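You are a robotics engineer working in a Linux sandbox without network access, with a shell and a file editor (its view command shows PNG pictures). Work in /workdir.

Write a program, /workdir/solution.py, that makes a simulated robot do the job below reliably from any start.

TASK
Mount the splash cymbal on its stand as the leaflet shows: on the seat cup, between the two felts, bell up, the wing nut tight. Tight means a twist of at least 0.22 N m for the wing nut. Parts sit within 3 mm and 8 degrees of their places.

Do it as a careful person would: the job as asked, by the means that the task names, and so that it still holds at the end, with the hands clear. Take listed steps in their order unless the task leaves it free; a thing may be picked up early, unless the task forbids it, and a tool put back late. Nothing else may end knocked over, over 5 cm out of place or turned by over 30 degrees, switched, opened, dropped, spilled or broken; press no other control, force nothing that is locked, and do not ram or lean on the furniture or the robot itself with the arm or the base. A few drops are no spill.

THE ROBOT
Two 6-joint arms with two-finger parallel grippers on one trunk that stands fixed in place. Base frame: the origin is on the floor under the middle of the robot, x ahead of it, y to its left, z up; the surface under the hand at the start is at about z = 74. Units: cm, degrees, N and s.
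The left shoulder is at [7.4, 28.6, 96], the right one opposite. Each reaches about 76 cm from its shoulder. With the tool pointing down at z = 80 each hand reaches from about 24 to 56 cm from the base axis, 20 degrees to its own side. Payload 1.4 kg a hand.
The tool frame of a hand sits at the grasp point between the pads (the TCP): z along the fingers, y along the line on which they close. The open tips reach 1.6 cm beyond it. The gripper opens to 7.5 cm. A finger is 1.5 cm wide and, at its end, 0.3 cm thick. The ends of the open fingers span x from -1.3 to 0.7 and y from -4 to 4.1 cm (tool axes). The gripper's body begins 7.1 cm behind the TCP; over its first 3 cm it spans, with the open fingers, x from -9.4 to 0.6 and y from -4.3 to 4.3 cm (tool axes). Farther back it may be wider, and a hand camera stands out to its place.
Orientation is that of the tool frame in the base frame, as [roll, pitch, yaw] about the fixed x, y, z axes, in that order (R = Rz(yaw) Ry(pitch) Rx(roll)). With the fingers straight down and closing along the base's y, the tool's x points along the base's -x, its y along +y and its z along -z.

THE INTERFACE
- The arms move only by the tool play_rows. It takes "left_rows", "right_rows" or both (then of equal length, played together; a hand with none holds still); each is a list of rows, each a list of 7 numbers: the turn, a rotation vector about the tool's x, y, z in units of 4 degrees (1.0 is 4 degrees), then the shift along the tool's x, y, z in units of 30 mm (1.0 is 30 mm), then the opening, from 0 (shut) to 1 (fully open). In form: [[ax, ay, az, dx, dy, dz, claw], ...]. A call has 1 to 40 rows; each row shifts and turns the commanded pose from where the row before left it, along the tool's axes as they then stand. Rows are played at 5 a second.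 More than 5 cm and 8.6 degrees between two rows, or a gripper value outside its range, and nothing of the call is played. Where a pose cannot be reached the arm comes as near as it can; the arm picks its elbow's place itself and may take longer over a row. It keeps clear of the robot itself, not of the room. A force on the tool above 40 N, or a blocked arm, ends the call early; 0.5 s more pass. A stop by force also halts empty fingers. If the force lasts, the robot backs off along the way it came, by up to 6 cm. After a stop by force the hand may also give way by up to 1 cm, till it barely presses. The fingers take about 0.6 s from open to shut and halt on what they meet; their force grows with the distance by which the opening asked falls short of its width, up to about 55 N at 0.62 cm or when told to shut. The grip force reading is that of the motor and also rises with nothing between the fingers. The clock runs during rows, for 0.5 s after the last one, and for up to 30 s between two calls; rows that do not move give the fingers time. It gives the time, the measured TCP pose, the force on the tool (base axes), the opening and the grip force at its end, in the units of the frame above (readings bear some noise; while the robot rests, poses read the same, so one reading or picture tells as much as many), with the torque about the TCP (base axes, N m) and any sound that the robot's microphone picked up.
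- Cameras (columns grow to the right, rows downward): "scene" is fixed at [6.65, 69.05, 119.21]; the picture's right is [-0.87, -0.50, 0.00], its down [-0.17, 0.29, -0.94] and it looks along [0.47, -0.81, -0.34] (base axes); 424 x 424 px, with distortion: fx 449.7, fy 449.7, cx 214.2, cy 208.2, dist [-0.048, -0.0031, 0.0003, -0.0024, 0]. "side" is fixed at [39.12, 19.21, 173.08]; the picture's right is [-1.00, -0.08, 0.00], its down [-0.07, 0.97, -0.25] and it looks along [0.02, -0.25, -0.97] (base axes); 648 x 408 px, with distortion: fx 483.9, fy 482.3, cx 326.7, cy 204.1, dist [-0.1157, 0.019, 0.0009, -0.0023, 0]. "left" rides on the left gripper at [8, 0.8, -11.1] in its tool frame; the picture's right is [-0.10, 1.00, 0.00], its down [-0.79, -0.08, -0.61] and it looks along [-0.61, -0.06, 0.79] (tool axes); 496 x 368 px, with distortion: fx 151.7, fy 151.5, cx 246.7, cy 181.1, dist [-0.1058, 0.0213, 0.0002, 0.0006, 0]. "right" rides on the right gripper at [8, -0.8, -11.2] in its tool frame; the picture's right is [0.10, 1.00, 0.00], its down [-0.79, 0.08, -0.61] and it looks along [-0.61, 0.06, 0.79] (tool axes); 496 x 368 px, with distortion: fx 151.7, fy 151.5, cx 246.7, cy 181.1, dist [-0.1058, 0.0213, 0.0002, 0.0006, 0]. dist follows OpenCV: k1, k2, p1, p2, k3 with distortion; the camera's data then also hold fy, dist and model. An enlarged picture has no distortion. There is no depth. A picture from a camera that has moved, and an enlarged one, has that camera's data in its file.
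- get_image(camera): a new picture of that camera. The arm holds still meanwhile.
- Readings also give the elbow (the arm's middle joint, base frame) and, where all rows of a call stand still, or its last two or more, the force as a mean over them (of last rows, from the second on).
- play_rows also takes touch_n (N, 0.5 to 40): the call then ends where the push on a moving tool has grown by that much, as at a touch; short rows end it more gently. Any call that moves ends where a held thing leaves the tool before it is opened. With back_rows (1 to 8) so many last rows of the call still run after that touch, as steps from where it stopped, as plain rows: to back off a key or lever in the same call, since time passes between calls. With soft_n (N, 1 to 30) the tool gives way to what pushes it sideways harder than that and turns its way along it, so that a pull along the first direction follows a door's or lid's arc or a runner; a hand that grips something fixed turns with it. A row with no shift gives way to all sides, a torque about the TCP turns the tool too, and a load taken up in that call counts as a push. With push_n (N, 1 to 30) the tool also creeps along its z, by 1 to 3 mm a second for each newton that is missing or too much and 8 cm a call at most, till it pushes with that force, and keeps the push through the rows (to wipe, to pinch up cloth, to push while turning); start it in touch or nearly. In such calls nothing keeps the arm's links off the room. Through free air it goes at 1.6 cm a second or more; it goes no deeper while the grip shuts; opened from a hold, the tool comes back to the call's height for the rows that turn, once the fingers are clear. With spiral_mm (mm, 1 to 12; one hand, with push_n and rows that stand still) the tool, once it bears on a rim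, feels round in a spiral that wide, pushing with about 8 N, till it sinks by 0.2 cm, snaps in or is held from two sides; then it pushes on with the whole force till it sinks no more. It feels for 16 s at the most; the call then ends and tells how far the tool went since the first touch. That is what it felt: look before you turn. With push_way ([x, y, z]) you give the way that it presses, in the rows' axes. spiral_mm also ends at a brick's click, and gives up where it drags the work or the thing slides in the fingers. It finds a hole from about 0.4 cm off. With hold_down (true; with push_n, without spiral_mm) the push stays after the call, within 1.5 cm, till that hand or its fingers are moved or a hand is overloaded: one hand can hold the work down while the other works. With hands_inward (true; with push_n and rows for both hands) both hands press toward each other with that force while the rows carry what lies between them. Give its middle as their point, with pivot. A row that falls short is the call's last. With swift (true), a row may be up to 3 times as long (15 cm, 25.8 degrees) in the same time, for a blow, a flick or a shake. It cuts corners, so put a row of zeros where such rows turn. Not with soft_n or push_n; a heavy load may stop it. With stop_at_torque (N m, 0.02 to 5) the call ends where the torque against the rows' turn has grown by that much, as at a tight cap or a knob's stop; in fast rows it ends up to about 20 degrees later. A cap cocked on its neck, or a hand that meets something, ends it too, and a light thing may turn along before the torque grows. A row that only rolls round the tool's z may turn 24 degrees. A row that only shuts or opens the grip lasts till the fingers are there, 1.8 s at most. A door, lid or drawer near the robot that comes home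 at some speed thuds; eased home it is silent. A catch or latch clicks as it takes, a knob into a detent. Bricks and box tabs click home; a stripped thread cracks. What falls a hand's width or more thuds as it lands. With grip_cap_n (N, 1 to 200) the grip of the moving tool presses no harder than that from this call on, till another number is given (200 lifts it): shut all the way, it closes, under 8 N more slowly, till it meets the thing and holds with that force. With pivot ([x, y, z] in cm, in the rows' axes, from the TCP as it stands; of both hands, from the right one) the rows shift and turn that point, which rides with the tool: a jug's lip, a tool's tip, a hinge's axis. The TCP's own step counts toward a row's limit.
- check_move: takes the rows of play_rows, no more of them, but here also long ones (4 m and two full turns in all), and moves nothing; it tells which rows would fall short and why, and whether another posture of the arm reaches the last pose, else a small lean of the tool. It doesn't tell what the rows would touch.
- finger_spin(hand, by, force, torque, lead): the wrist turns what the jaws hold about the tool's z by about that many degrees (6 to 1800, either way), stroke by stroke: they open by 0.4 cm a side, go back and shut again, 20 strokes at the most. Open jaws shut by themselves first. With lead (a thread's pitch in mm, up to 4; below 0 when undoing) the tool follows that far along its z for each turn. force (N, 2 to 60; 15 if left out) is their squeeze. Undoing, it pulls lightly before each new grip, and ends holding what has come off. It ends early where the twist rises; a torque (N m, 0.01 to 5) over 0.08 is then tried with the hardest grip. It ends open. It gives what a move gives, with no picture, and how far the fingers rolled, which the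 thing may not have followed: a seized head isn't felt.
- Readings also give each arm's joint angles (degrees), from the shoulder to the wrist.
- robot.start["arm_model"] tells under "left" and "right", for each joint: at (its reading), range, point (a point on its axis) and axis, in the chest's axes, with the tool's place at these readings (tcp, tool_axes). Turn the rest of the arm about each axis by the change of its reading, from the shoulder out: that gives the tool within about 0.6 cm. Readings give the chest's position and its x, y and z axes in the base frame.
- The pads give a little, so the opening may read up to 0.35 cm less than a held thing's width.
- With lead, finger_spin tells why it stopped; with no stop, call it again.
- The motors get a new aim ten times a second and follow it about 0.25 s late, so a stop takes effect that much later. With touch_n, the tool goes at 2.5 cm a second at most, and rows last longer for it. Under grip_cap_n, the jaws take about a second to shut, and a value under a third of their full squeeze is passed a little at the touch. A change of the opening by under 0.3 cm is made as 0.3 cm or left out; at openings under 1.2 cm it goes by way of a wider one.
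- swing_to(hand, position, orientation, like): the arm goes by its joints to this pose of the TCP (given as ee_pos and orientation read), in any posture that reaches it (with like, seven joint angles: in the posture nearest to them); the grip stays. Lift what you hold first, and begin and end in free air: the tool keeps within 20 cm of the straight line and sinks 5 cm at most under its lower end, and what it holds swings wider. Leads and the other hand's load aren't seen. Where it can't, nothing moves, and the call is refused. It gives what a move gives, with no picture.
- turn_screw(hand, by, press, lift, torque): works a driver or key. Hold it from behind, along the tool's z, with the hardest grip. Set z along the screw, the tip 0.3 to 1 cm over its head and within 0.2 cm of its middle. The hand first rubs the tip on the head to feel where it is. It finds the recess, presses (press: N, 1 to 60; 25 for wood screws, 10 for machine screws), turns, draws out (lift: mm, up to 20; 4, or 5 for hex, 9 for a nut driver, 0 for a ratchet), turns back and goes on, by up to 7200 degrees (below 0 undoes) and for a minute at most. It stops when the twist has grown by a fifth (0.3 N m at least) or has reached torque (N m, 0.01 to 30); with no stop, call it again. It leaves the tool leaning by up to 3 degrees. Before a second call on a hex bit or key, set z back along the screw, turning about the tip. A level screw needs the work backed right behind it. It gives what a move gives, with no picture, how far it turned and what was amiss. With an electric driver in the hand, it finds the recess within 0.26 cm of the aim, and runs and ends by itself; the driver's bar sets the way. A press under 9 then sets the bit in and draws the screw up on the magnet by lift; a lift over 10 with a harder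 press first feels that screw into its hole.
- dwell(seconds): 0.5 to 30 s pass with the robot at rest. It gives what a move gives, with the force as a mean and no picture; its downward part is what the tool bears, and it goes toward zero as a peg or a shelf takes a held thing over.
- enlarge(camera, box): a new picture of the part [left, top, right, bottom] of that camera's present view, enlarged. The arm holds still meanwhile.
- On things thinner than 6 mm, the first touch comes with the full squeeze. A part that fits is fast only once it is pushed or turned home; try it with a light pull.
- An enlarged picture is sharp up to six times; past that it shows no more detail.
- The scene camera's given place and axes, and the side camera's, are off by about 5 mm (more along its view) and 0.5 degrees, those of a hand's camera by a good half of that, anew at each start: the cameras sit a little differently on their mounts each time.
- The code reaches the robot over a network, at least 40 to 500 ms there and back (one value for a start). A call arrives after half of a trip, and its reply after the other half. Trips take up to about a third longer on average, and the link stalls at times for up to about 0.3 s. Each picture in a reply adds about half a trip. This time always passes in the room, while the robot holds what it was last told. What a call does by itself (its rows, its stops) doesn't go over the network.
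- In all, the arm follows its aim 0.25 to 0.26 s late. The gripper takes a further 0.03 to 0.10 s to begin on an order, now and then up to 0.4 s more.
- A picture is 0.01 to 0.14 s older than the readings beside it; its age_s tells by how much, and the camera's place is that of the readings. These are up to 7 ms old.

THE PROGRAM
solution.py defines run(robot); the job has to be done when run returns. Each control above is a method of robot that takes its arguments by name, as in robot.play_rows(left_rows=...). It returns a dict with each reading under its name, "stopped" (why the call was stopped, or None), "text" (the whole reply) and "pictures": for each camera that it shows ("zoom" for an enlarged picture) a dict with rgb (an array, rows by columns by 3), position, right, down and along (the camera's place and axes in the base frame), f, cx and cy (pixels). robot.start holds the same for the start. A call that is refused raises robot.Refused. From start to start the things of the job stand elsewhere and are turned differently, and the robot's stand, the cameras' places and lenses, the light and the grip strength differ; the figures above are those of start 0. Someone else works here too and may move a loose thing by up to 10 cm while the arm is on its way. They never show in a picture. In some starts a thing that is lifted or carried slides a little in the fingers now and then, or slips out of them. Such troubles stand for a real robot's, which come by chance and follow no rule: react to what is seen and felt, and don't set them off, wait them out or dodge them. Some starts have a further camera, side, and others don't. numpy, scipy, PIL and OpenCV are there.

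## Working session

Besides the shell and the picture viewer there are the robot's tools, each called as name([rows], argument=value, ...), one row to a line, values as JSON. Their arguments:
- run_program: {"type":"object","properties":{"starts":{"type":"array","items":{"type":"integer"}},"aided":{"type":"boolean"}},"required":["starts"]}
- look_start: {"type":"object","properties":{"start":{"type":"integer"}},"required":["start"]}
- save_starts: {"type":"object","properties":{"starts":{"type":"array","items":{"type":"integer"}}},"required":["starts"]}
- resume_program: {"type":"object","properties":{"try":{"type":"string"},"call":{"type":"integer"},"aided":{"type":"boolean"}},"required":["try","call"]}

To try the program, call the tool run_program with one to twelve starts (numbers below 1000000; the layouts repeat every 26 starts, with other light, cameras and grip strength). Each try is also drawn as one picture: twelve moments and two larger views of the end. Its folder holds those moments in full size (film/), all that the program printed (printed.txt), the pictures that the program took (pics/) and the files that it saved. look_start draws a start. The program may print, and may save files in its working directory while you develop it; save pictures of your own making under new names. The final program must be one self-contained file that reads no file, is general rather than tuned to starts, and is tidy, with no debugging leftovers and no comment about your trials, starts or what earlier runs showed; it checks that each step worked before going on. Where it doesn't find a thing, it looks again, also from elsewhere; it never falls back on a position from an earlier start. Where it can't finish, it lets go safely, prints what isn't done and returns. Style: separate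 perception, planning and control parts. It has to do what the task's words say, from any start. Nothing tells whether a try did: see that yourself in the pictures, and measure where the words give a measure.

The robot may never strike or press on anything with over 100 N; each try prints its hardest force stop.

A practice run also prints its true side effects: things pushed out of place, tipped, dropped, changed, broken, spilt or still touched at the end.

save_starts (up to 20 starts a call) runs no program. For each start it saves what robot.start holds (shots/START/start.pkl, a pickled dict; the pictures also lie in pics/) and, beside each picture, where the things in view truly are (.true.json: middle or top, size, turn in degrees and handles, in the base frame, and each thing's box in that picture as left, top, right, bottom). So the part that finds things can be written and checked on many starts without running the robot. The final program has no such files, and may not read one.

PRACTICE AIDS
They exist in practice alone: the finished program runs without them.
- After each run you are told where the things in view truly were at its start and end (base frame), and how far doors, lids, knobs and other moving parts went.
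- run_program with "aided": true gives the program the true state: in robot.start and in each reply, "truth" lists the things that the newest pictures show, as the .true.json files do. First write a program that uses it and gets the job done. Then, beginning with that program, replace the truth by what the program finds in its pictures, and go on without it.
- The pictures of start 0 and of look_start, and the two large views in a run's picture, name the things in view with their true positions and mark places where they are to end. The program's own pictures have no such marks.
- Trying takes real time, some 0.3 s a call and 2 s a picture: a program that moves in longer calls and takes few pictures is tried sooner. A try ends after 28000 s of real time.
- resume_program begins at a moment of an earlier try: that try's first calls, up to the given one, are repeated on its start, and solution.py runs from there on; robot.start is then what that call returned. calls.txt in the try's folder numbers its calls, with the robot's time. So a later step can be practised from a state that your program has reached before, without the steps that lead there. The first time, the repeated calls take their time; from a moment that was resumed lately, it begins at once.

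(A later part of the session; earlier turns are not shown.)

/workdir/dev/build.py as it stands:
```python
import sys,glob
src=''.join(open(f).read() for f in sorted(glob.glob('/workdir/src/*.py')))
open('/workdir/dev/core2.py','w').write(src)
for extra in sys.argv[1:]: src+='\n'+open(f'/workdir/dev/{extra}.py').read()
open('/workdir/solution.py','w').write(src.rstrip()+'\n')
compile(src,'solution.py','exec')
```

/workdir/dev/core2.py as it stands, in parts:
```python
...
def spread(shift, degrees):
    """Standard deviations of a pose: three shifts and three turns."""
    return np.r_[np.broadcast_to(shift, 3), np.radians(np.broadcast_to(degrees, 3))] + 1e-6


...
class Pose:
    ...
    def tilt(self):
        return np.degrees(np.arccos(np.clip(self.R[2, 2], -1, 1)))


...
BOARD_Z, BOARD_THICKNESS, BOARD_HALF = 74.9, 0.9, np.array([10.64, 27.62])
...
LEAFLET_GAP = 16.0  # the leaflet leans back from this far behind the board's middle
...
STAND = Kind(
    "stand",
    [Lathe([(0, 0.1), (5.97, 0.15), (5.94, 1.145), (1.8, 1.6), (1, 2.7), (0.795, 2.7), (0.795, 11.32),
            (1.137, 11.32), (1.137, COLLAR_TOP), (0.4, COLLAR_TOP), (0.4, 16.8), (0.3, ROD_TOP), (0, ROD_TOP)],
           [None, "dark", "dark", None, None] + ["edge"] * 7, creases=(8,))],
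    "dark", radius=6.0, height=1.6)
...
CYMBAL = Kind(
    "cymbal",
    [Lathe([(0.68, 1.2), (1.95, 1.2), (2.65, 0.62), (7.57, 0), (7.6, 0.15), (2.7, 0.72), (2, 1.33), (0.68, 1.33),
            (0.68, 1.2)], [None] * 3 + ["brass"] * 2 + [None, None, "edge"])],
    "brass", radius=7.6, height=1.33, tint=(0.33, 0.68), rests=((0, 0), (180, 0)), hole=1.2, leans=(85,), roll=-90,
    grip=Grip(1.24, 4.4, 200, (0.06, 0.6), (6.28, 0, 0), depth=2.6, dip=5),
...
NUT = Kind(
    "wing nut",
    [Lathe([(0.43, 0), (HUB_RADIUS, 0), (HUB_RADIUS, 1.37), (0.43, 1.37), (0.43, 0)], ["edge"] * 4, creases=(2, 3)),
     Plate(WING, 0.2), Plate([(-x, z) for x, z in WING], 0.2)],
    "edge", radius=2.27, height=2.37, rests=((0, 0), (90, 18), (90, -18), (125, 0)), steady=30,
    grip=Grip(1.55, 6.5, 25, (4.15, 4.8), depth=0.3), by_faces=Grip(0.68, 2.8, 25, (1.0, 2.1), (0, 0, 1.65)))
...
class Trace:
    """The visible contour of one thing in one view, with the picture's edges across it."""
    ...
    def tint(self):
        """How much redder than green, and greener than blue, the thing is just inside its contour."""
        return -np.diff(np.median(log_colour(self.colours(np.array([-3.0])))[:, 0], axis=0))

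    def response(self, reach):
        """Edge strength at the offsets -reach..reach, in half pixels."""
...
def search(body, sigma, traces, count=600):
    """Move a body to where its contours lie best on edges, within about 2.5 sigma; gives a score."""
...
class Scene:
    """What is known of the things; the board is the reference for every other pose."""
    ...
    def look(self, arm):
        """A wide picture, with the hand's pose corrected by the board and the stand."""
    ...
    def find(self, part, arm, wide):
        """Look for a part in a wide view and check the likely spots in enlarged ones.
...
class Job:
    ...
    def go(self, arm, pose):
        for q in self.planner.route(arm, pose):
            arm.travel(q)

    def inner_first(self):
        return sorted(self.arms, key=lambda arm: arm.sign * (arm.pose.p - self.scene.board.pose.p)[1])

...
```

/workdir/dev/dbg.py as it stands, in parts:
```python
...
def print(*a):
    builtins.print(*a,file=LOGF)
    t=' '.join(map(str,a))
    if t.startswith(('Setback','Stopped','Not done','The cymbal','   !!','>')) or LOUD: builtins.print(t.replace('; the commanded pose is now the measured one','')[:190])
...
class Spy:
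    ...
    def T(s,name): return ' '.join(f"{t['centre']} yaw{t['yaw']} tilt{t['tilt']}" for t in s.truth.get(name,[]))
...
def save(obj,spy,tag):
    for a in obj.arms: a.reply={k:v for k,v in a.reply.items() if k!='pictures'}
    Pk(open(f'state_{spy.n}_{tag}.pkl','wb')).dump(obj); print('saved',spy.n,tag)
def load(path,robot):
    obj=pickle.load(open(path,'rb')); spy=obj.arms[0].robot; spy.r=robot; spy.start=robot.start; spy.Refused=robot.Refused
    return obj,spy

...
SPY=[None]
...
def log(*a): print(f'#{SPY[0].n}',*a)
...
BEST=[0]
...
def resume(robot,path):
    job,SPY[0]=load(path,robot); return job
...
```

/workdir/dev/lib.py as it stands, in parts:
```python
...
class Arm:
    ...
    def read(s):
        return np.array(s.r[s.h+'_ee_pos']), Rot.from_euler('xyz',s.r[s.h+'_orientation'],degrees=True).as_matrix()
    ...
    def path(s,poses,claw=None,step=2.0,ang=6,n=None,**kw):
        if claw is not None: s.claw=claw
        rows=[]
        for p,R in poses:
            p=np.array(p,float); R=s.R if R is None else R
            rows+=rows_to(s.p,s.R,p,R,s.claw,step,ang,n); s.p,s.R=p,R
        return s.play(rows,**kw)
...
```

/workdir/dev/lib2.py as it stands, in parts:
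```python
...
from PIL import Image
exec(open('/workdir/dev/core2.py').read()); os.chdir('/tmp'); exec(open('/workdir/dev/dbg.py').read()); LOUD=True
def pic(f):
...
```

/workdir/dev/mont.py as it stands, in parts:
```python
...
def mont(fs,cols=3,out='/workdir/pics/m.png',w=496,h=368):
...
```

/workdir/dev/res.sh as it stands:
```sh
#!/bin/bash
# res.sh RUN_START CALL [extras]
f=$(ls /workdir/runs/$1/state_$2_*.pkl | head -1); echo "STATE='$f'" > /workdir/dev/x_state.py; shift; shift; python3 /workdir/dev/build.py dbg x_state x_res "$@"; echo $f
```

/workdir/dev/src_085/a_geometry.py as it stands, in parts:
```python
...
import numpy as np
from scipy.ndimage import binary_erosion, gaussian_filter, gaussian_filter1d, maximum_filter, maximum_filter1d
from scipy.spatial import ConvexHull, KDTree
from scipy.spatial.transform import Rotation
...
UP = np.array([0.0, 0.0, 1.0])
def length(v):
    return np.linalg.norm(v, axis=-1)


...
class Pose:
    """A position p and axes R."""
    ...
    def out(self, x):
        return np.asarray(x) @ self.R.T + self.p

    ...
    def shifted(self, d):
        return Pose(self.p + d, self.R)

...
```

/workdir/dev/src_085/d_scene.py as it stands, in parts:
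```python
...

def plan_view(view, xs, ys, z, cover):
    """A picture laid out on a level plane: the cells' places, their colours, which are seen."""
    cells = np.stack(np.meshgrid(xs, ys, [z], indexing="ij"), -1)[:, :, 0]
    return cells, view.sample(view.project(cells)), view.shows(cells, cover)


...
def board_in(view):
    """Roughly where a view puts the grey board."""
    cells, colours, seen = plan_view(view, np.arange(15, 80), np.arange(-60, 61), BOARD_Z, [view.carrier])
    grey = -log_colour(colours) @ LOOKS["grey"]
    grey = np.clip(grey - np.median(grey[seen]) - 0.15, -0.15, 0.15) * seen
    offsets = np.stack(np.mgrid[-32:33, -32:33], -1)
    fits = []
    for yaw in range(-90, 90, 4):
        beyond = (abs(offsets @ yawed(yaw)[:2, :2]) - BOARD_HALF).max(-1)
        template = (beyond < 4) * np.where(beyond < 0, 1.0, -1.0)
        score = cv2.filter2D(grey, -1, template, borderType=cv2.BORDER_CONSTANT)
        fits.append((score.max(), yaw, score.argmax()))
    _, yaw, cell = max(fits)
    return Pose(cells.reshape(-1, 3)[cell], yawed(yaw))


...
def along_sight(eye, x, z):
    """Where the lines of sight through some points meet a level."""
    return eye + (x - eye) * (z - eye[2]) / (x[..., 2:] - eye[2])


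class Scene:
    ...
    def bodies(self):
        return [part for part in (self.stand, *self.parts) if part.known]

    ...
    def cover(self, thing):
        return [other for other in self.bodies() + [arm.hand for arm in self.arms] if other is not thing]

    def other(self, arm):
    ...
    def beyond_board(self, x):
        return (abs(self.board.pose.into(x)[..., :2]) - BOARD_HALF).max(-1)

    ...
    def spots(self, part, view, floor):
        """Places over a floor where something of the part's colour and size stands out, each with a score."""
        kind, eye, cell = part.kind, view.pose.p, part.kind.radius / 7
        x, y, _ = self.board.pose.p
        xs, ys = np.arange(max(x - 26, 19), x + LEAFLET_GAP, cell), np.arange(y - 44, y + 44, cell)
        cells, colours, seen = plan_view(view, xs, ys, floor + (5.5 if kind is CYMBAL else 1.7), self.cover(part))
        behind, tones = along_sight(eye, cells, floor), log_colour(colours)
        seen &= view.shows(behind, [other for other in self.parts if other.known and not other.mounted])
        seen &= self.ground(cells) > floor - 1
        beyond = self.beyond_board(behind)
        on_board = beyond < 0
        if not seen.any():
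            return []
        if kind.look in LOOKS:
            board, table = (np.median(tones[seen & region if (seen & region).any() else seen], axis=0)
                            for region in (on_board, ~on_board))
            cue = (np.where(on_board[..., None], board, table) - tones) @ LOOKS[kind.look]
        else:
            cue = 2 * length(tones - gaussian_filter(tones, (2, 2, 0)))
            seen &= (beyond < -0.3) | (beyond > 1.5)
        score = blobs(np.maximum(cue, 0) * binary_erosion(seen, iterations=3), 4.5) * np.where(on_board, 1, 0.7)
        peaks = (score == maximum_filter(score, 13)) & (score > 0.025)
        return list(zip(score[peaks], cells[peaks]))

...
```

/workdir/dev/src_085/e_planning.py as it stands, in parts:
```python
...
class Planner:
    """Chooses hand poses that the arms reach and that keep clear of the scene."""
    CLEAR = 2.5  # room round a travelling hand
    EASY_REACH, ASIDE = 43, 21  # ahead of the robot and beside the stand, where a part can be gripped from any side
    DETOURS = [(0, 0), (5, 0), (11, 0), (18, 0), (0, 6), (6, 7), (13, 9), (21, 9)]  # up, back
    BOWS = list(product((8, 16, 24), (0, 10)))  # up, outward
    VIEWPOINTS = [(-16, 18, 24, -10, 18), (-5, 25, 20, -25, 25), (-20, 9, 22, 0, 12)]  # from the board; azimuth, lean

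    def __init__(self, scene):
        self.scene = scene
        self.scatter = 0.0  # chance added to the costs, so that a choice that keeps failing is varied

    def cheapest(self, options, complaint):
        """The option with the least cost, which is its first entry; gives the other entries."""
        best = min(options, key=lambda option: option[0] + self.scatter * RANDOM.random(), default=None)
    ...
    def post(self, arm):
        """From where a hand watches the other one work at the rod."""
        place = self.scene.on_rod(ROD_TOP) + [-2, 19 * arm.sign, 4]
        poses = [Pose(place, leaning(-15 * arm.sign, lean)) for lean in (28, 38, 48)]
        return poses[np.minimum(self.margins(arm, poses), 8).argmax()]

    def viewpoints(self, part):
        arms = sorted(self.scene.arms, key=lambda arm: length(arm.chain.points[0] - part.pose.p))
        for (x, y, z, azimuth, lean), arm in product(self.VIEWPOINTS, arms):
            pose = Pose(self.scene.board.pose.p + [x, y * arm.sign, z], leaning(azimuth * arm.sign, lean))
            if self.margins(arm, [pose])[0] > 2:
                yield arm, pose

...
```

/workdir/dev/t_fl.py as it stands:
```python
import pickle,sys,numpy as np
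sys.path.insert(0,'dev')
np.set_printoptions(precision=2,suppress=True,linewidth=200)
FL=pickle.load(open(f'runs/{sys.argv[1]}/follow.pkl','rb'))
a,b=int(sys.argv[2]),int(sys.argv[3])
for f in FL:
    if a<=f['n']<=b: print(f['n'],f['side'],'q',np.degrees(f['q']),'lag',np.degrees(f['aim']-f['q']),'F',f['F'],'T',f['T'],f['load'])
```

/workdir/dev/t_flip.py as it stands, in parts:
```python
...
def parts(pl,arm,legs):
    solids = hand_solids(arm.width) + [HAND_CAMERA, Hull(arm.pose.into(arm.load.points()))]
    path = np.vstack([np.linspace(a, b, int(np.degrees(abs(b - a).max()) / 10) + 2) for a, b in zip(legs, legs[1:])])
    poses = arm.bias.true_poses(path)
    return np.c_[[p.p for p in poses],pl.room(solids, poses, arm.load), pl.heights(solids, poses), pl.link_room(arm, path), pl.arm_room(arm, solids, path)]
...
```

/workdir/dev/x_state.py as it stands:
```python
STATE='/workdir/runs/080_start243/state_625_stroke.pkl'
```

```bash
cd /workdir && grep -B4 -A3 'leant on' runs/062_start4/log.txt | cut -c1-200; n=$(grep 'leant on' runs/062_start4/log.txt | head -1 | awk '{print $2}'); python3 dev/t_fl.py 062_start4 $((n-20)) $((n+2)); for n in 661 724; do python3 dev/t_fl.py 085_start253 $((n-9)) $((n+1)); done; cat dev/t_trunk2.py | head -30; ls runs/085_start253/pics | grep -E '^(448|456|463|464)'
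```

```text
#69 confirm cymbal l az43 l60 True 0.96 [-0.   -0.01  0.01] t175 [array([0.37, 0.73], dtype=float32)]
   !! 74 ["left hand out of reach, approached as far as the arm can: row 5 (row 5: the arm would meet the robot's body; short by 0.8 cm and 0.0 degrees)"]
Setback: a pose was out of reach.
#81 confirm cymbal r az43 l70 True 0.98 [ 0.05  0.06 -0.01] t175 [array([0.32, 0.78], dtype=float32)]
   !! 83 ['the right forearm leant on something, up to 24 N']
   !! 84 ["right hand out of reach, approached as far as the arm can: row 2 (row 2: the arm would meet the robot's body; short by 0.4 cm and 1.0 degrees)", 'the right forearm leant on something, up to
Setback: a pose was out of reach.
   !! 85 ["right hand out of reach, approached as far as the arm can: row 1 (row 1: the arm would meet the robot's body; short by 0.6 cm and 2.0 degrees)", 'the right forearm leant on something, up to
Setback: a pose was out of reach.
   !! 86 ['the right forearm leant on something, up to 18 N']
   !! 87 ['the right forearm leant on something, up to 18 N']
   !! 88 ['the right forearm leant on something, up to 19 N']
#90 confirm cymbal r az45 l64 True 0.98 [ 0.07  0.02 -0.04] t175 [array([0.33, 0.74], dtype=float32)]
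   !! 94 ['the right forearm leant on something, up to 30 N']
   !! 95 ["right hand out of reach, approached as far as the arm can: row 2 (row 2: the arm would meet the robot's body; short by 0.7 cm and 1.0 degrees)", 'the right forearm leant on something, up to
Setback: a pose was out of reach.
   !! 96 ['the right forearm leant on something, up to 17 N']
   !! 97 ['the right forearm leant on something, up to 17 N']
   !! 98 ['the right forearm leant on something, up to 17 N']
#100 confirm cymbal r az45 l66 True 0.99 [-0.07 -0.06  0.07] t175 [array([0.33, 0.79], dtype=float32)]
   !! 105 ['the right forearm leant on something, up to 32 N']
   !! 106 ["right hand out of reach, approached as far as the arm can: row 2 (row 2: the arm would meet the robot's body; short by 0.9 cm and 1.0 degrees)", 'the right forearm leant on something, up t
Setback: a pose was out of reach.
   !! 107 ['the right forearm leant on something, up to 18 N']
   !! 108 ['the right forearm leant on something, up to 18 N']
   !! 109 ['the right forearm leant on something, up to 18 N']
#111 confirm cymbal r az45 l66 True 0.99 [ 0.01 -0.   -0.02] t175 [array([0.33, 0.78], dtype=float32)]
   !! 116 ['the right forearm leant on something, up to 31 N']
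   !! 117 ["right hand out of reach, approached as far as the arm can: row 2 (row 2: the arm would meet the robot's body; short by 1.0 cm and 2.0 degrees)", 'the right forearm leant on something, up t
Setback: a pose was out of reach.
   !! 118 ['the right forearm leant on something, up to 19 N']
   !! 119 ['the right forearm leant on something, up to 19 N']
   !! 120 ['the right forearm leant on something, up to 19 N']
#122 confirm cymbal r az44 l56 True 0.99 [-0.    0.01  0.01] t175 [array([0.33, 0.77], dtype=float32)]
#133 take True w 0.13 F [0.3, 1.7, -0.6] off [-0.07  0.35 -0.41]
#136 lifted 0.13 | truth [39.2, 14.7, 78.8] y36.0 t157
653 right q [ 12.61  -3.27 104.3   58.78  86.87 -11.51] lag [ 0.15 -2.2  -0.16  0.06 -0.06 -0.52] F [-0.4, 0.0, -0.1] T [0.0, -0.03, -0.03] None
654 right q [ 53.3    2.12 105.34  71.41 100.5   53.41] lag [ 1.96 -0.77  0.22 -0.07  1.42  1.08] F [-0.3, -1.8, -0.8] T [0.05, 0.03, 0.05] None
661 left q [ 13.69  -2.09 102.59  51.38  85.91   0.61] lag [ 0.08  1.63 -2.06  0.41 -0.48 -0.4 ] F [-1.1, 0.3, -0.7] T [0.02, 0.01, 0.03] None
662 left q [ 13.79  -1.86 112.23  40.89  85.61   0.6 ] lag [ 0.38  1.4  -0.35 -0.   -0.27  0.33] F [-0.4, -0.2, 1.3] T [0.01, -0.02, 0.01] None
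716 right q [ 12.38  -3.09 103.98  58.76  86.81 -11.68] lag [ 0.02 -2.3  -0.24  0.25 -0.23 -0.53] F [-0.4, 0.0, -1.0] T [-0.02, 0.01, 0.03] None
717 right q [ 53.39   2.01 105.41  71.61 100.11  53.6 ] lag [ 1.68 -0.74  0.07 -0.13  1.6   0.86] F [0.2, -0.9, -0.4] T [0.02, 0.03, 0.04] None
724 left q [ 13.6   -1.99 102.4   51.77  85.72   0.71] lag [ 0.2   1.71 -1.96  0.05 -0.4  -0.76] F [-2.1, 0.0, -1.4] T [0.02, 0.02, 0.02] None
725 left q [ 13.79  -2.7  112.41  40.79  85.91   0.19] lag [ 0.47  0.75 -0.5  -0.16  0.09 -0.32] F [1.7, -1.0, 1.1] T [-0.02, 0.01, -0.01] None
import pickle,sys,re,glob,numpy as np
sys.path.insert(0,'dev')
from core2 import *
np.set_printoptions(precision=1,suppress=True,linewidth=200)
ok,bad=pickle.load(open('/tmp/trunk.pkl','rb'))
st=pickle.load(open('shots/6/start.pkl','rb')); ch=Chain(st,'right')
def balls(q): return np.hstack([ch.links(q),np.array([P.out(HAND_BALLS) for P in ch.poses(q)])])
bad=np.vstack([bad,np.radians([[63.4,26.7,144.7,-13.6,147.3,-23.7]])])
O,B=balls(ok),balls(bad)
res=[]
for X,Y,Z,r in product(np.arange(4,20,.5),range(0,30,2),range(80,125,3),(0,)):
    def d(p): return length(np.maximum(np.stack([p[...,0]-X,abs(p[...,1])-Y,p[...,2]-Z],-1),0)).min(1)
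    m=d(B).max(); res.append(((d(O)<=m).mean(),X,Y,Z,m))
res.sort(); print(np.array(res[:15])*[100,1,1,1,1])
for X,Y,Z in (res[0][1:4],(12,12,100),(12,14,98)):
    def d(p): return length(np.maximum(np.stack([p[...,0]-X,abs(p[...,1])-Y,p[...,2]-Z],-1),0)).min(1)
    print(np.sort(d(B)))
    lo=[]
    for f in sorted(glob.glob('runs/0[23]*/follow.pkl')):
        FL=[f_ for f_ in pickle.load(open(f,'rb')) if f_['side']=='right']
        if FL: lo.append(d(balls(np.vstack([a['path'] for a in FL]))).min())
    print('runs',np.sort(lo))
448_right.json
448_right.png
456_zoom.json
456_zoom.png
463_zoom.json
463_zoom.png
464_zoom.json
464_zoom.pngTraceback (most recent call last):
  File "/workdir/dev/t_fl.py", line 4, in <module>
    FL=pickle.load(open(f'runs/{sys.argv[1]}/follow.pkl','rb'))
                   ~~~~^^^^^^^^^^^^^^^^^^^^^^^^^^^^^^^^^^^^^^^
FileNotFoundError: [Errno 2] No such file or directory: 'runs/062_start4/follow.pkl'
```

```bash
cd /workdir && cat dev/x_drop.py; echo ----; cat dev/x_rec.py; echo ----; cat dev/t_miss2.py | head -30; cat dev/mont.py
```

```text
# own test drops: the fingers are opened on purpose between the pick place and the rod
DROPS=globals().get('DROPS',{0:2,1:2,3:3,4:3})
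_thread=Job.thread; DR=[None]; LEFT=dict(DROPS)
def _thread2(self,arm,part):
    i=self.scene.parts.index(part)
    if DR[0] is None: DR[0]=np.random.default_rng(int(abs(arm.robot.start['right_ee_pos'][0]*1000+arm.robot.start['pictures']['left']['f']*100))+globals().get('SEED',0))
    if LEFT.get(i,0)>0:
        LEFT[i]-=1; rg=DR[0]; r=rg.uniform(*globals().get('RANGE',(0.3,8))); H=self.planner.threading(arm,part,arm.pose,part.pose)[0]
        d=yawed((-95 if arm.side=='right' and i!=2 else 90)+rg.uniform(-35,35)*(i!=2 or .3))[:,0]*r
        self.go(arm,H.shifted(d+rg.uniform(0,1.5)*UP)); self.scene.look(arm); arm.play([[0,0,0,0,0,0,part.grip.opening/7.5]]*5); arm.claw=part.grip.opening/7.5
        part.known=False; print(f'> DROP {part.kind.name} r {r:.1f} from',part.middle); raise Setback('test drop')
    return _thread(self,arm,part)
Job.thread=_thread2
Job.ATTEMPTS=16
_cheapest=Planner.cheapest
def _ch(s,*a):
    s.scatter=max(s.scatter-3.5,0); return _cheapest(s,*a)
Planner.cheapest=_ch
----
def _do(self): self.persevere(self.mount,self.scene.cymbal)
Job.do=_do
STACK_SEAT=11.0
_fs=Scene.find_on_rod
def _f(s,part,arms):
    if part.kind is CYMBAL and not s.parts[0].mounted: part.seat=COLLAR_TOP-1.2
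    return _fs(s,part,arms)
Scene.find_on_rod=_f
hook(Job,'drag',lambda r,c,j,p:print('> dragged',p.middle,tru(p)))
hook(Job,'fetch',lambda a,c,j,p:print('> fetched',a.side,al(a.pose),'scoop' if p.grip is p.kind.by_faces else 'grip','w',a.width,p.middle,f't{p.pose.tilt():.0f}',tru(p)))
----
import pickle,glob,numpy as np
np.set_printoptions(precision=2,suppress=True,linewidth=170)
M=[]
for f in glob.glob('/workdir/runs/0[23][0-9]_*/follow.pkl'):
    if int(f.split('/')[3][:3])<28: continue
    for r in pickle.load(open(f,'rb')):
        if not r['free']: continue
        e=r['J']@(r['path'][-1]-r['q']); d=np.linalg.norm((r['J']@(r['path'][-1]-r['q0']))[:3])
        M.append((np.linalg.norm(e[:3]),d,np.linalg.norm(r['F']),f.split('/')[3],r['n']))
A=np.array([m[:3] for m in M])
for lo,hi in((0,1),(1,5),(5,100)):
    s=(A[:,1]>=lo)&(A[:,1]<hi); print(lo,hi,s.sum(),np.percentile(A[s,0],[50,90,99,99.8,100]),np.percentile(A[s,2],[50,90,99,99.8,100]))
for m in sorted(M)[::-1][:40]:
    if m[1]<5: print(np.array(m[:3]),m[3:])
import sys,cv2,glob,numpy as np,os
def mont(fs,cols=3,out='/workdir/pics/m.png',w=496,h=368):
    ims=[]
    for f in fs:
        im=cv2.imread(f) if isinstance(f,str) else f
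        s=min(w/im.shape[1],h/im.shape[0]); im=cv2.resize(im,None,fx=s,fy=s,interpolation=cv2.INTER_AREA if s<1 else cv2.INTER_CUBIC)
        c=np.zeros((h,w,3),np.uint8); c[:min(h,im.shape[0]),:min(w,im.shape[1])]=im[:h,:w]
        if isinstance(f,str): cv2.putText(c,os.path.basename(f)[:-4],(3,12),0,0.45,(0,255,255),1)
        ims.append(c)
    while len(ims)%cols: ims.append(np.zeros((h,w,3),np.uint8))
    cv2.imwrite(out,np.vstack([np.hstack(ims[i:i+cols]) for i in range(0,len(ims),cols)]))
if __name__=='__main__':
    d=glob.glob(f'/workdir/runs/{int(sys.argv[1]):03d}_*')[0]
    fs=[f for f in sorted(glob.glob(d+'/pics/*.png')) if not os.path.basename(f).startswith('000')]
    if len(sys.argv)>2: fs=eval('fs['+sys.argv[2]+']') if ':' in sys.argv[2] else [fs[int(i)] for i in sys.argv[2].split(',')]
    cols=int(sys.argv[3]) if len(sys.argv)>3 else 3
    w=int(sys.argv[4]) if len(sys.argv)>4 else 496
    print(len(fs)); mont(fs,cols,w=w,h=w*368//496)
```

```bash
cd /workdir && sed -i 's/(-20, 9, 22, 0, 12)\]  # from the board/(-13, 32, 24, -15, 18)]  # from the board/' src/e_planning.py && grep -n VIEWPOINTS src/e_planning.py && cat > dev/x_views.py <<'EOF'
def run(robot):
    job=resume(robot,STATE); sc=job.scene; nut=sc.parts[-1]; nut.known=False
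    k=0
    def keep(arm):
        nonlocal k
        job.wide=sc.look(arm); job.side=arm.side; save(job,SPY[0],f'view{k}'); k+=1
    for arm in job.inner_first(): job.go(arm,job.planner.post(arm))
    for arm in job.arms: keep(arm)
    for arm,pose in job.planner.viewpoints(nut):
        job.go(arm,pose); keep(arm)
EOF
bash dev/res.sh 085_start253 476 x_views
```

```text
126:    VIEWPOINTS = [(-16, 18, 24, -10, 18), (-5, 25, 20, -25, 25), (-13, 32, 24, -15, 18)]  # from the board; azimuth, lean
388:        for (x, y, z, azimuth, lean), arm in product(self.VIEWPOINTS, arms):
/workdir/runs/085_start253/state_476_set_aside3.pkl
```

resume_program(try="085_start253", call=476, aided=true)

```text
start 253: the program ran to its end; ended at 1342 s after 22 calls; force stops 0; side effects: none; picture: runs/086_start253/film.png
truly, at the start (base frame, cm): seat cup middle [37.6, -10.8, 76.7], turned -62.0 degrees; cymbal felt middle [45.0, -10.5, 75.5], turned -90.0 degrees; splash cymbal middle [40.0, 20.0, 80.4], turned -90.0 degrees; cymbal felt middle [44.0, -19.0, 75.5], turned -90.0 degrees; wing nut middle [36.9, -20.5, 75.8], turned 116.0 degrees; cymbal stand middle [40.0, 2.0, 83.3], turned -90.0 degrees; grey parts board middle [40.0, 2.0, 77.8], turned -90.0 degrees
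truly, at the end (base frame, cm): seat cup middle [40.1, 2.1, 88.9], turned -50.0 degrees; cymbal felt middle [40.0, 2.1, 88.6], turned -144.0 degrees; splash cymbal middle [40.1, 2.0, 88.7], turned -105.0 degrees; cymbal felt middle [40.1, 2.1, 90.0], turned -70.0 degrees; wing nut middle [50.6, -9.9, 75.8], turned 114.0 degrees; address label middle [36.3, 69.0, 81.5], turned -90.0 degrees; cymbal stand middle [40.0, 2.0, 83.3], turned -90.0 degrees; grey parts board middle [40.0, 2.0, 77.8], turned -90.0 degrees; label feeder middle [40.6, 69.0, 77.7], turned -90.0 degrees
```

```bash
cd /workdir && ls runs/086_start253/*.pkl && python3 - <<'EOF'
p='src/d_scene.py'
s=open(p).read()
def rep(old,new):
    global s
    assert s.count(old)==1,old
    s=s.replace(old,new)
rep('''def plan_view(view, xs, ys, z, cover):
    """A picture laid out on a level plane: the cells' places, their colours, which are seen."""
    cells = np.stack(np.meshgrid(xs, ys, [z], indexing="ij"), -1)[:, :, 0]
''','''def plan_view(view, plane, xs, ys, cover):
    """A picture laid out on a plane: the cells' places, their colours, which are seen."""
    cells = plane.out(np.stack(np.meshgrid(xs, ys, [0], indexing="ij"), -1)[:, :, 0])
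''')
rep('''plan_view(view, np.arange(15, 80), np.arange(-60, 61), BOARD_Z, [view.carrier])''','''plan_view(view, Pose(BOARD_Z * UP), np.arange(15, 80), np.arange(-60, 61), [view.carrier])''')
rep('''        x, y, _ = self.board.pose.p
        xs, ys = np.arange(max(x - 26, 19), x + LEAFLET_GAP, cell), np.arange(y - 44, y + 44, cell)
        cells, colours, seen = plan_view(view, xs, ys, floor + (5.5 if kind is CYMBAL else 1.7), self.cover(part))
''','''        plane = self.board.pose.shifted((floor - BOARD_Z + (5.5 if kind is CYMBAL else 1.7)) * UP)
        xs, ys = np.arange(max(-26, 19 - plane.p[0]), LEAFLET_GAP, cell), np.arange(-44, 44, cell)
        cells, colours, seen = plan_view(view, plane, xs, ys, self.cover(part))
''')
rep('''        beyond = self.beyond_board(behind)
        on_board = beyond < 0
''','''        on_board = self.beyond_board(behind) < 0
''')
rep('''            seen &= (beyond < -0.3) | (beyond > 1.5)
''','''            cue -= np.maximum(*(percentile_filter(cue, 60, size) for size in ((45, 1), (1, 45))))  # the board's edges
''')
open(p,'w').write(s)
p='src/a_geometry.py'
s=open(p).read()
rep('''from scipy.ndimage import binary_erosion, gaussian_filter, gaussian_filter1d, maximum_filter, maximum_filter1d
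''','''from scipy.ndimage import (binary_erosion, gaussian_filter, gaussian_filter1d, maximum_filter, maximum_filter1d,
                           percentile_filter)
''')
open(p,'w').write(s)
EOF
cat > dev/t_spots2.py <<'EOF'
import sys,glob,os; sys.path.insert(0,'/workdir/dev'); from mont import mont
os.makedirs('/tmp/w',exist_ok=True); os.chdir('/tmp/w')
src=''.join(open(f).read() for f in sorted(glob.glob(f'/workdir/{sys.argv[1]}/*.py')))
src=src.replace("        peaks = (score == maximum_filter","        self.dbg=(colours,seen,cue,score)\n        peaks = (score == maximum_filter")
exec(src+open('/workdir/dev/dbg.py').read())
ims=[]
for f in sorted(glob.glob('/workdir/runs/'+sys.argv[2]+'/state_*view*.pkl')):
    job=pickle.load(open(f,'rb')); sc=job.scene; nut=sc.parts[-1]; T=job.arms[0].robot.truth
    off=sc.stand.middle-T['cymbal stand'][0]['centre']; off[2]=0; t=T['wing nut'][0]['centre']+off
    v=job.wide; floors=[BOARD_Z]+[sc.cymbal.pose.p[2]]*int(sc.cymbal.mounted)
    sp=sorted((s for fl in floors[::-1] for s in sc.spots(nut,v,fl)),key=lambda s:-s[0])
    d=[length(along_sight(v.pose.p,x,t[2])-t) for _,x in sp]
    builtins.print(os.path.basename(f),job.side,[f'{s:.3f}{"*" if e<2.5 else ""}' for (s,_),e in zip(sp,d)][:10])
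    c,seen,cue,score=sc.dbg
    ims+=[(c*(.5+.5*seen[...,None]))[...,::-1].astype(np.uint8),np.dstack([np.clip(cue*seen*400,0,255).astype(np.uint8)]*3),np.dstack([np.clip(score*3000,0,255).astype(np.uint8)]*3)]
mont(ims,3,w=560,h=240)
EOF
python3 dev/t_spots2.py dev/src_085 086_start253; python3 dev/t_spots2.py src 086_start253; grep -n "def board_in" -A16 src/d_scene.py
```

```text
runs/086_start253/state_479_view0.pkl
runs/086_start253/state_480_view1.pkl
runs/086_start253/state_483_view2.pkl
runs/086_start253/state_486_view3.pkl
runs/086_start253/state_489_view4.pkl
runs/086_start253/state_492_view5.pkl
runs/086_start253/state_495_view6.pkl
runs/086_start253/state_498_view7.pkl
state_479_view0.pkl right ['0.224', '0.077', '0.064', '0.062', '0.053', '0.036', '0.032', '0.032']
state_480_view1.pkl left ['0.204', '0.094', '0.084', '0.081', '0.077', '0.070', '0.047', '0.036', '0.033']
state_483_view2.pkl left ['0.083', '0.053', '0.053', '0.048', '0.044', '0.041', '0.040']
state_486_view3.pkl right ['0.160', '0.065', '0.059', '0.048', '0.046', '0.041', '0.039', '0.026']
state_489_view4.pkl left ['0.210', '0.099', '0.083', '0.067', '0.066', '0.048', '0.037']
state_492_view5.pkl right ['0.140', '0.088', '0.060', '0.059', '0.052', '0.038', '0.031', '0.028', '0.026']
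state_495_view6.pkl left ['0.228', '0.089', '0.087', '0.071', '0.057', '0.053', '0.047', '0.034', '0.026']
state_498_view7.pkl right ['0.144', '0.083', '0.052', '0.051', '0.044', '0.036', '0.034', '0.031']
state_479_view0.pkl right ['0.164', '0.046*', '0.044', '0.035', '0.030', '0.029']
state_480_view1.pkl left ['0.121', '0.063', '0.061', '0.053', '0.050', '0.044', '0.030', '0.027']
state_483_view2.pkl left ['0.057', '0.035', '0.025']
state_486_view3.pkl right ['0.101', '0.053', '0.037', '0.035', '0.030', '0.030']
state_489_view4.pkl left ['0.129', '0.091', '0.063', '0.058', '0.048*', '0.035', '0.034']
state_492_view5.pkl right ['0.067', '0.057*', '0.043', '0.039', '0.031', '0.027']
state_495_view6.pkl left ['0.139', '0.074', '0.061', '0.035', '0.032', '0.031', '0.027']
state_498_view7.pkl right ['0.097', '0.046', '0.037', '0.028', '0.026*']
52:def board_in(view):
53-    """Roughly where a view puts the grey board."""
54-    cells, colours, seen = plan_view(view, Pose(BOARD_Z * UP), np.arange(15, 80), np.arange(-60, 61), [view.carrier])
55-    grey = -log_colour(colours) @ LOOKS["grey"]
56-    grey = np.clip(grey - np.median(grey[seen]) - 0.15, -0.15, 0.15) * seen
57-    offsets = np.stack(np.mgrid[-32:33, -32:33], -1)
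58-    fits = []
59-    for yaw in range(-90, 90, 4):
60-        beyond = (abs(offsets @ yawed(yaw)[:2, :2]) - BOARD_HALF).max(-1)
61-        template = (beyond < 4) * np.where(beyond < 0, 1.0, -1.0)
62-        score = cv2.filter2D(grey, -1, template, borderType=cv2.BORDER_CONSTANT)
63-        fits.append((score.max(), yaw, score.argmax()))
64-    _, yaw, cell = max(fits)
65-    return Pose(cells.reshape(-1, 3)[cell], yawed(yaw))
66-
67-
68-def turned_round(kind, tilt, roll):
```

View /workdir/pics/m.png

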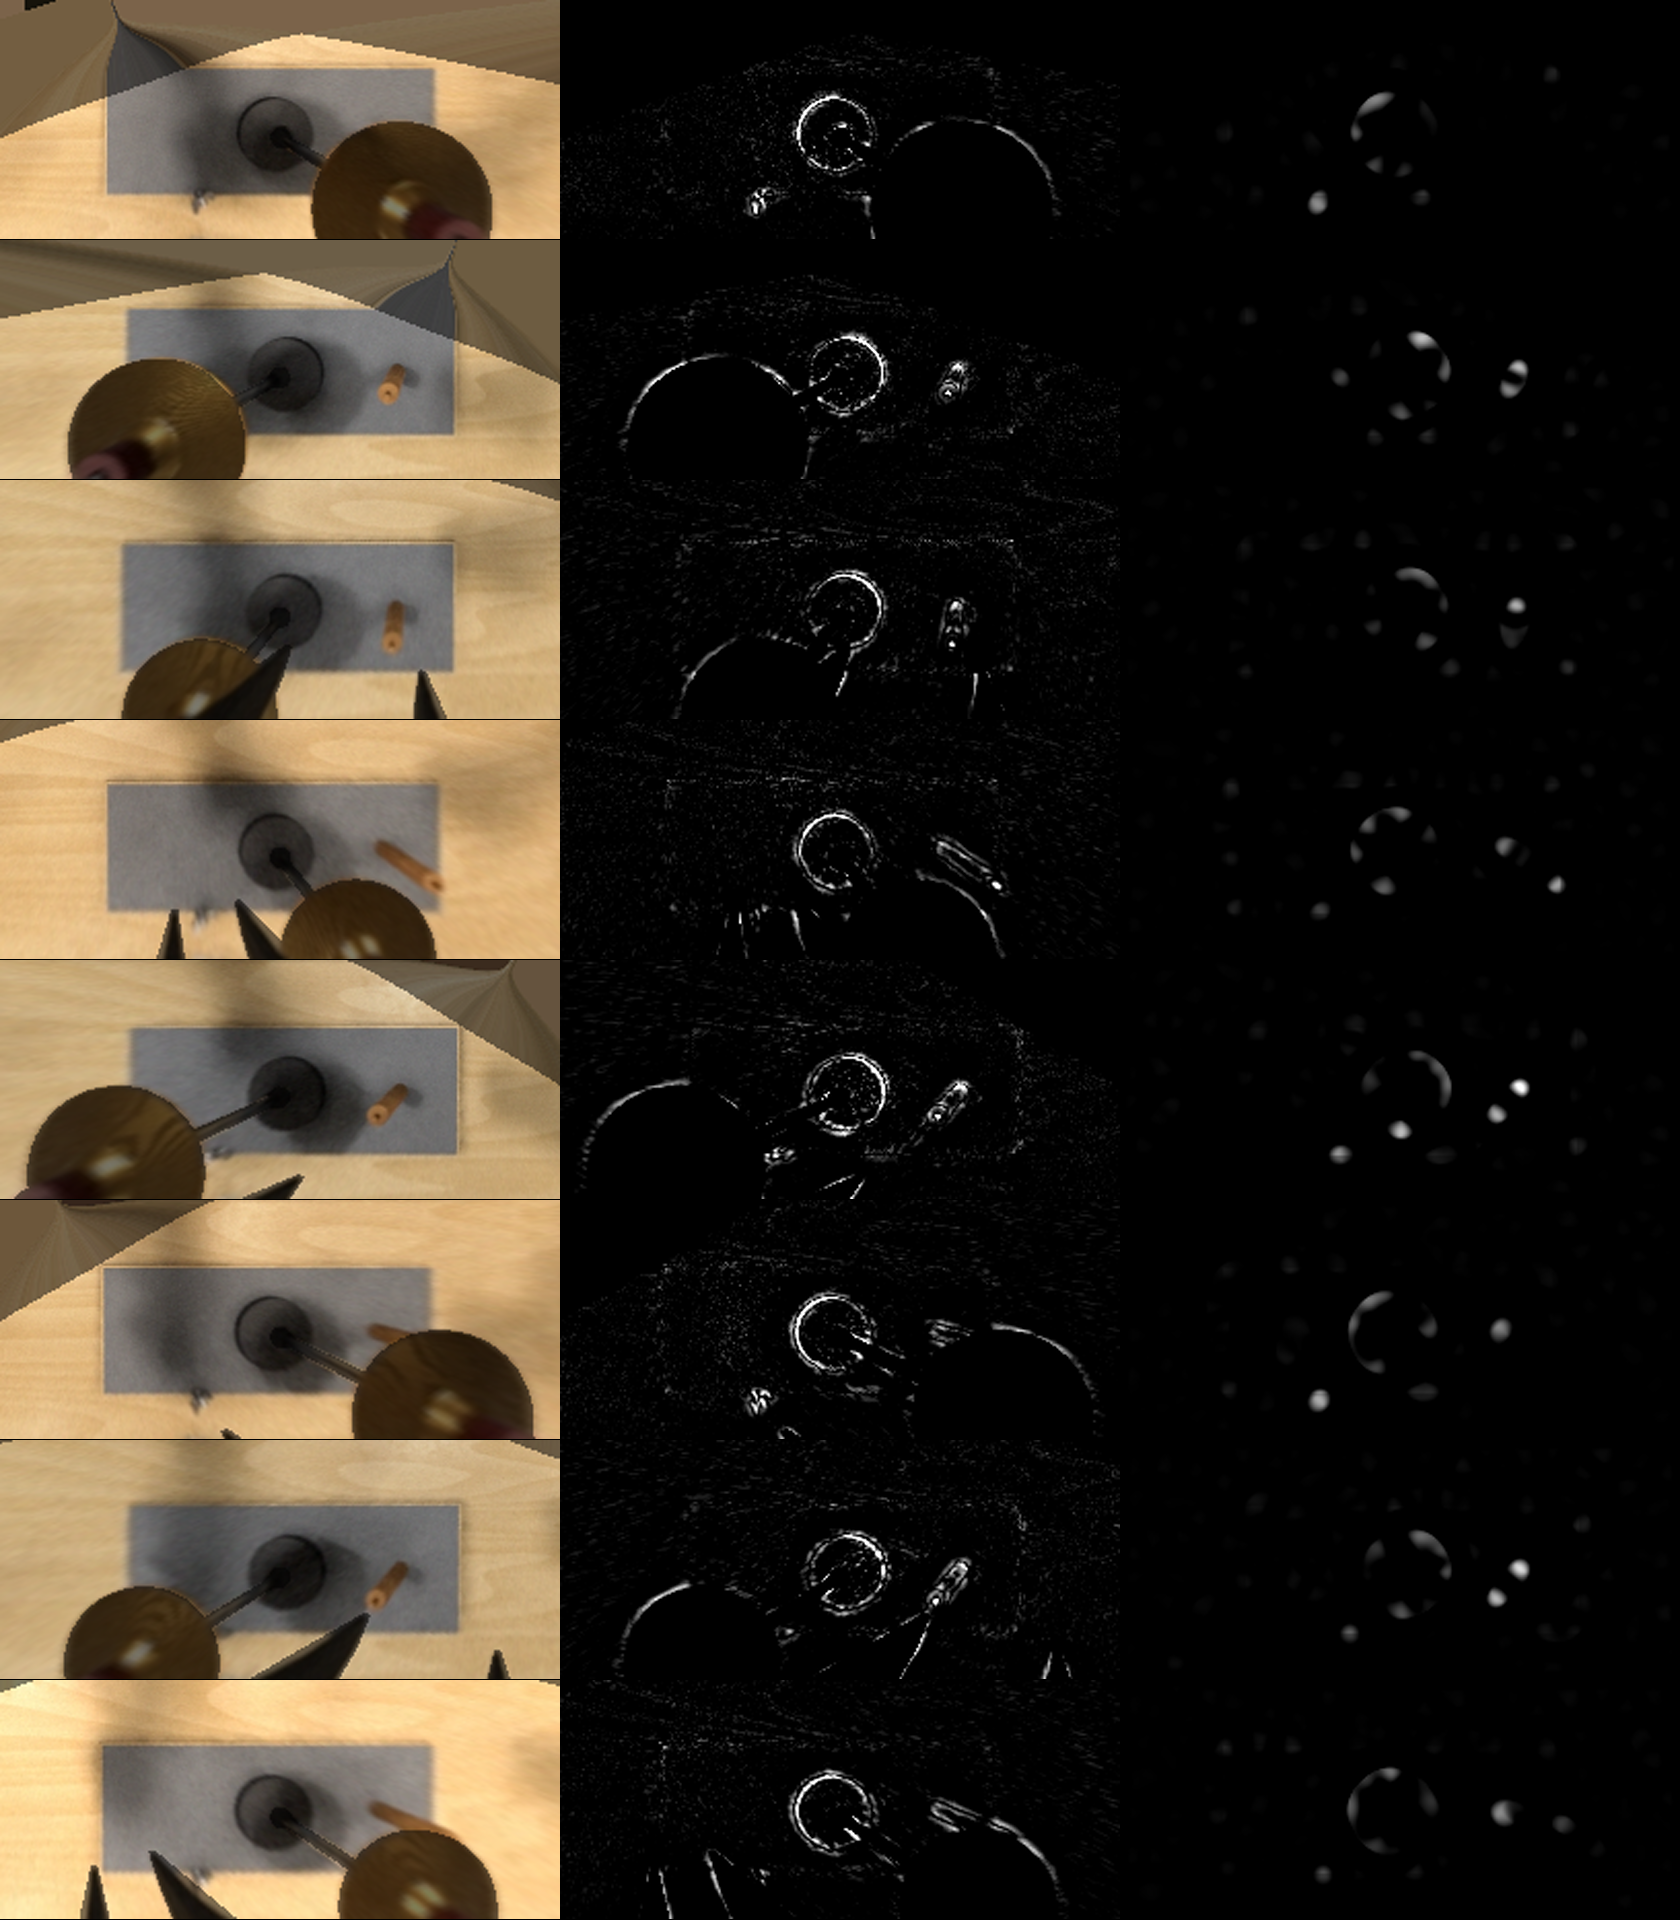

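```bash
cd /workdir && python3 - <<'EOF'
p='src/d_scene.py'
s=open(p).read()
def rep(old,new):
    global s
    assert s.count(old)==1,old
    s=s.replace(old,new)
rep('''        return [other for other in self.bodies() + [arm.hand for arm in self.arms] if other is not thing]
''','''        others = self.bodies() + [arm.hand for arm in self.arms] + [self.peg] * (thing is not self.cymbal)
        return [other for other in others if other is not thing]
''')
rep('''  # the board's edges
''','''  # the board's edges
            radius = length((along_sight(eye, cells, BOARD_Z + 0.7) - self.stand.pose.p)[..., :2])
            cue[abs(radius - STAND.radius) < 1.2] *= 0.3  # the rim of the stand's foot
''')
open(p,'w').write(s)
EOF
python3 dev/t_spots2.py src 086_start253
grep -h 'find wing nut . True' runs/0[5-8]*/log.txt | python3 -c "
import sys,re,numpy as np
T=[];F=[]
for l in sys.stdin:
    m=re.search(r'True ([\d.]+).*\[([^\]]*)\] t(\d+) y\S+ \| truth \[([^\]]*)\] y\S+ t(\d+)',l)
    if not m: continue
    d=np.linalg.norm(np.array(m[2].split(),float)-np.array(m[4].split(','),float))
    (T if d<2.2 else F).append((float(m[1]),int(m[3]),int(m[5])))
print(len(T),sorted(T)[:45]); print(np.percentile([t[0] for t in T],[5,25,50,75])); print(F)
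"
```

```text
state_479_view0.pkl right ['0.164', '0.046*', '0.035', '0.030']
state_480_view1.pkl left ['0.121', '0.053', '0.050']
state_483_view2.pkl left []
state_486_view3.pkl right ['0.101', '0.045']
state_489_view4.pkl left ['0.129', '0.048*', '0.035', '0.031']
state_492_view5.pkl right ['0.067', '0.057*', '0.036', '0.027']
state_495_view6.pkl left ['0.139', '0.036', '0.032', '0.031']
state_498_view7.pkl right ['0.097', '0.039', '0.026*']
168 [(0.28, 92, 90), (0.3, 87, 90), (0.31, 86, 90), (0.31, 124, 125), (0.32, 89, 90), (0.38, 90, 90), (0.38, 93, 90), (0.47, 86, 90), (0.47, 90, 90), (0.66, 91, 90), (0.68, 1, 0), (0.69, 0, 0), (0.69, 0, 0), (0.69, 88, 90), (0.7, 1, 0), (0.7, 1, 0), (0.7, 1, 0), (0.7, 90, 90), (0.71, 1, 0), (0.72, 0, 0), (0.72, 2, 0), (0.72, 90, 90), (0.73, 1, 0), (0.73, 1, 0), (0.73, 1, 0), (0.74, 0, 0), (0.74, 0, 0), (0.74, 0, 0), (0.74, 2, 0), (0.74, 89, 90), (0.74, 90, 90), (0.75, 1, 0), (0.75, 1, 0), (0.75, 88, 90), (0.76, 0, 0), (0.76, 0, 0), (0.76, 1, 0), (0.76, 1, 0), (0.76, 1, 0), (0.76, 1, 0), (0.76, 1, 0), (0.76, 1, 0), (0.76, 1, 0), (0.76, 90, 90), (0.77, 0, 0)]
[0.5365 0.76   0.8    0.85  ]
[(0.72, 37, 90), (0.36, 91, 90), (0.75, 125, 90), (0.46, 121, 90), (0.37, 0, 90), (0.74, 125, 90), (0.34, 1, 90), (0.47, 91, 90), (0.67, 126, 90), (0.44, 45, 90), (0.48, 0, 90), (0.71, 100, 90)]
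```

```bash
cd /workdir && cat > dev/x_cand.py <<'EOF'
CANDS=[]
def metrics(s,part,view):
    t=Trace(view,part,s.cover(part))
    if not len(t.x): return 0,0,0
    st=t.response(14); pk=(st>=maximum_filter1d(st,5,axis=1))&(st>0.05)
    near=maximum_filter1d(pk.astype(float),5,axis=1)
    chance=np.r_[near[:,:20].mean(0),near[:,-20:].mean(0)].mean()
    P=part.pose; sc=search(part,spread(.005,.05),[t],20); part.pose=P
    wide=maximum_filter1d(st,5,axis=1); ratio=(wide[:,28]>1.5*np.median(wide,axis=1)).mean()
    return chance,sc,ratio
_credit=Scene.credit
def _cr(s,part,view):
    c=_credit(s,part,view)
    if part.kind is NUT:
        T=SPY[0].truth; off=s.stand.middle-T['cymbal stand'][0]['centre']; off[2]=0
        d=length(T['wing nut'][0]['centre']+off-part.middle)
        log('cand',f'{"TRUE" if d<1.3 else "near" if d<3 else "false"} ag {BEST[0]:.2f} cr {c:.2f} chance %.2f search %.2f ratio %.2f'%metrics(s,part,view),part.middle,f't{part.pose.tilt():.0f}',Trace(view,part,s.cover(part)).tint())
    return c
Scene.credit=_cr
EOF
cat > dev/x_views.py <<'EOF'
def run(robot):
    job=resume(robot,STATE); sc=job.scene; nut=sc.parts[-1]; nut.known=False
    def keep(arm):
        sc.find(nut,arm,sc.look(arm)); nut.known=False
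    for arm in job.inner_first(): job.go(arm,job.planner.post(arm))
    for arm in job.arms: keep(arm)
    for arm,pose in job.planner.viewpoints(nut):
        job.go(arm,pose); keep(arm)
EOF
bash dev/res.sh 085_start253 476 x_cand x_views
```

```text
/workdir/runs/085_start253/state_476_set_aside3.pkl
```

resume_program(try="085_start253", call=476, aided=true)

```text
start 253: the program ran to its end; ended at 1524 s after 49 calls; force stops 0; side effects: none; picture: runs/087_start253/film.png
truly, at the start (base frame, cm): seat cup middle [37.6, -10.8, 76.7], turned -62.0 degrees; cymbal felt middle [45.0, -10.5, 75.5], turned -90.0 degrees; splash cymbal middle [40.0, 20.0, 80.4], turned -90.0 degrees; cymbal felt middle [44.0, -19.0, 75.5], turned -90.0 degrees; wing nut middle [36.9, -20.5, 75.8], turned 116.0 degrees; cymbal stand middle [40.0, 2.0, 83.3], turned -90.0 degrees; grey parts board middle [40.0, 2.0, 77.8], turned -90.0 degrees
truly, at the end (base frame, cm): seat cup middle [40.1, 2.1, 88.9], turned -50.0 degrees; splash cymbal middle [40.1, 2.0, 88.7], turned -105.0 degrees; cymbal felt middle [40.1, 2.1, 90.0], turned -70.0 degrees; wing nut middle [50.6, -9.9, 75.8], turned 114.0 degrees; address label middle [36.3, 69.0, 81.5], turned -90.0 degrees; cymbal stand middle [40.0, 2.0, 83.3], turned -90.0 degrees; grey parts board middle [40.0, 2.0, 77.8], turned -90.0 degrees; label feeder middle [40.6, 69.0, 77.7], turned -90.0 degrees
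```

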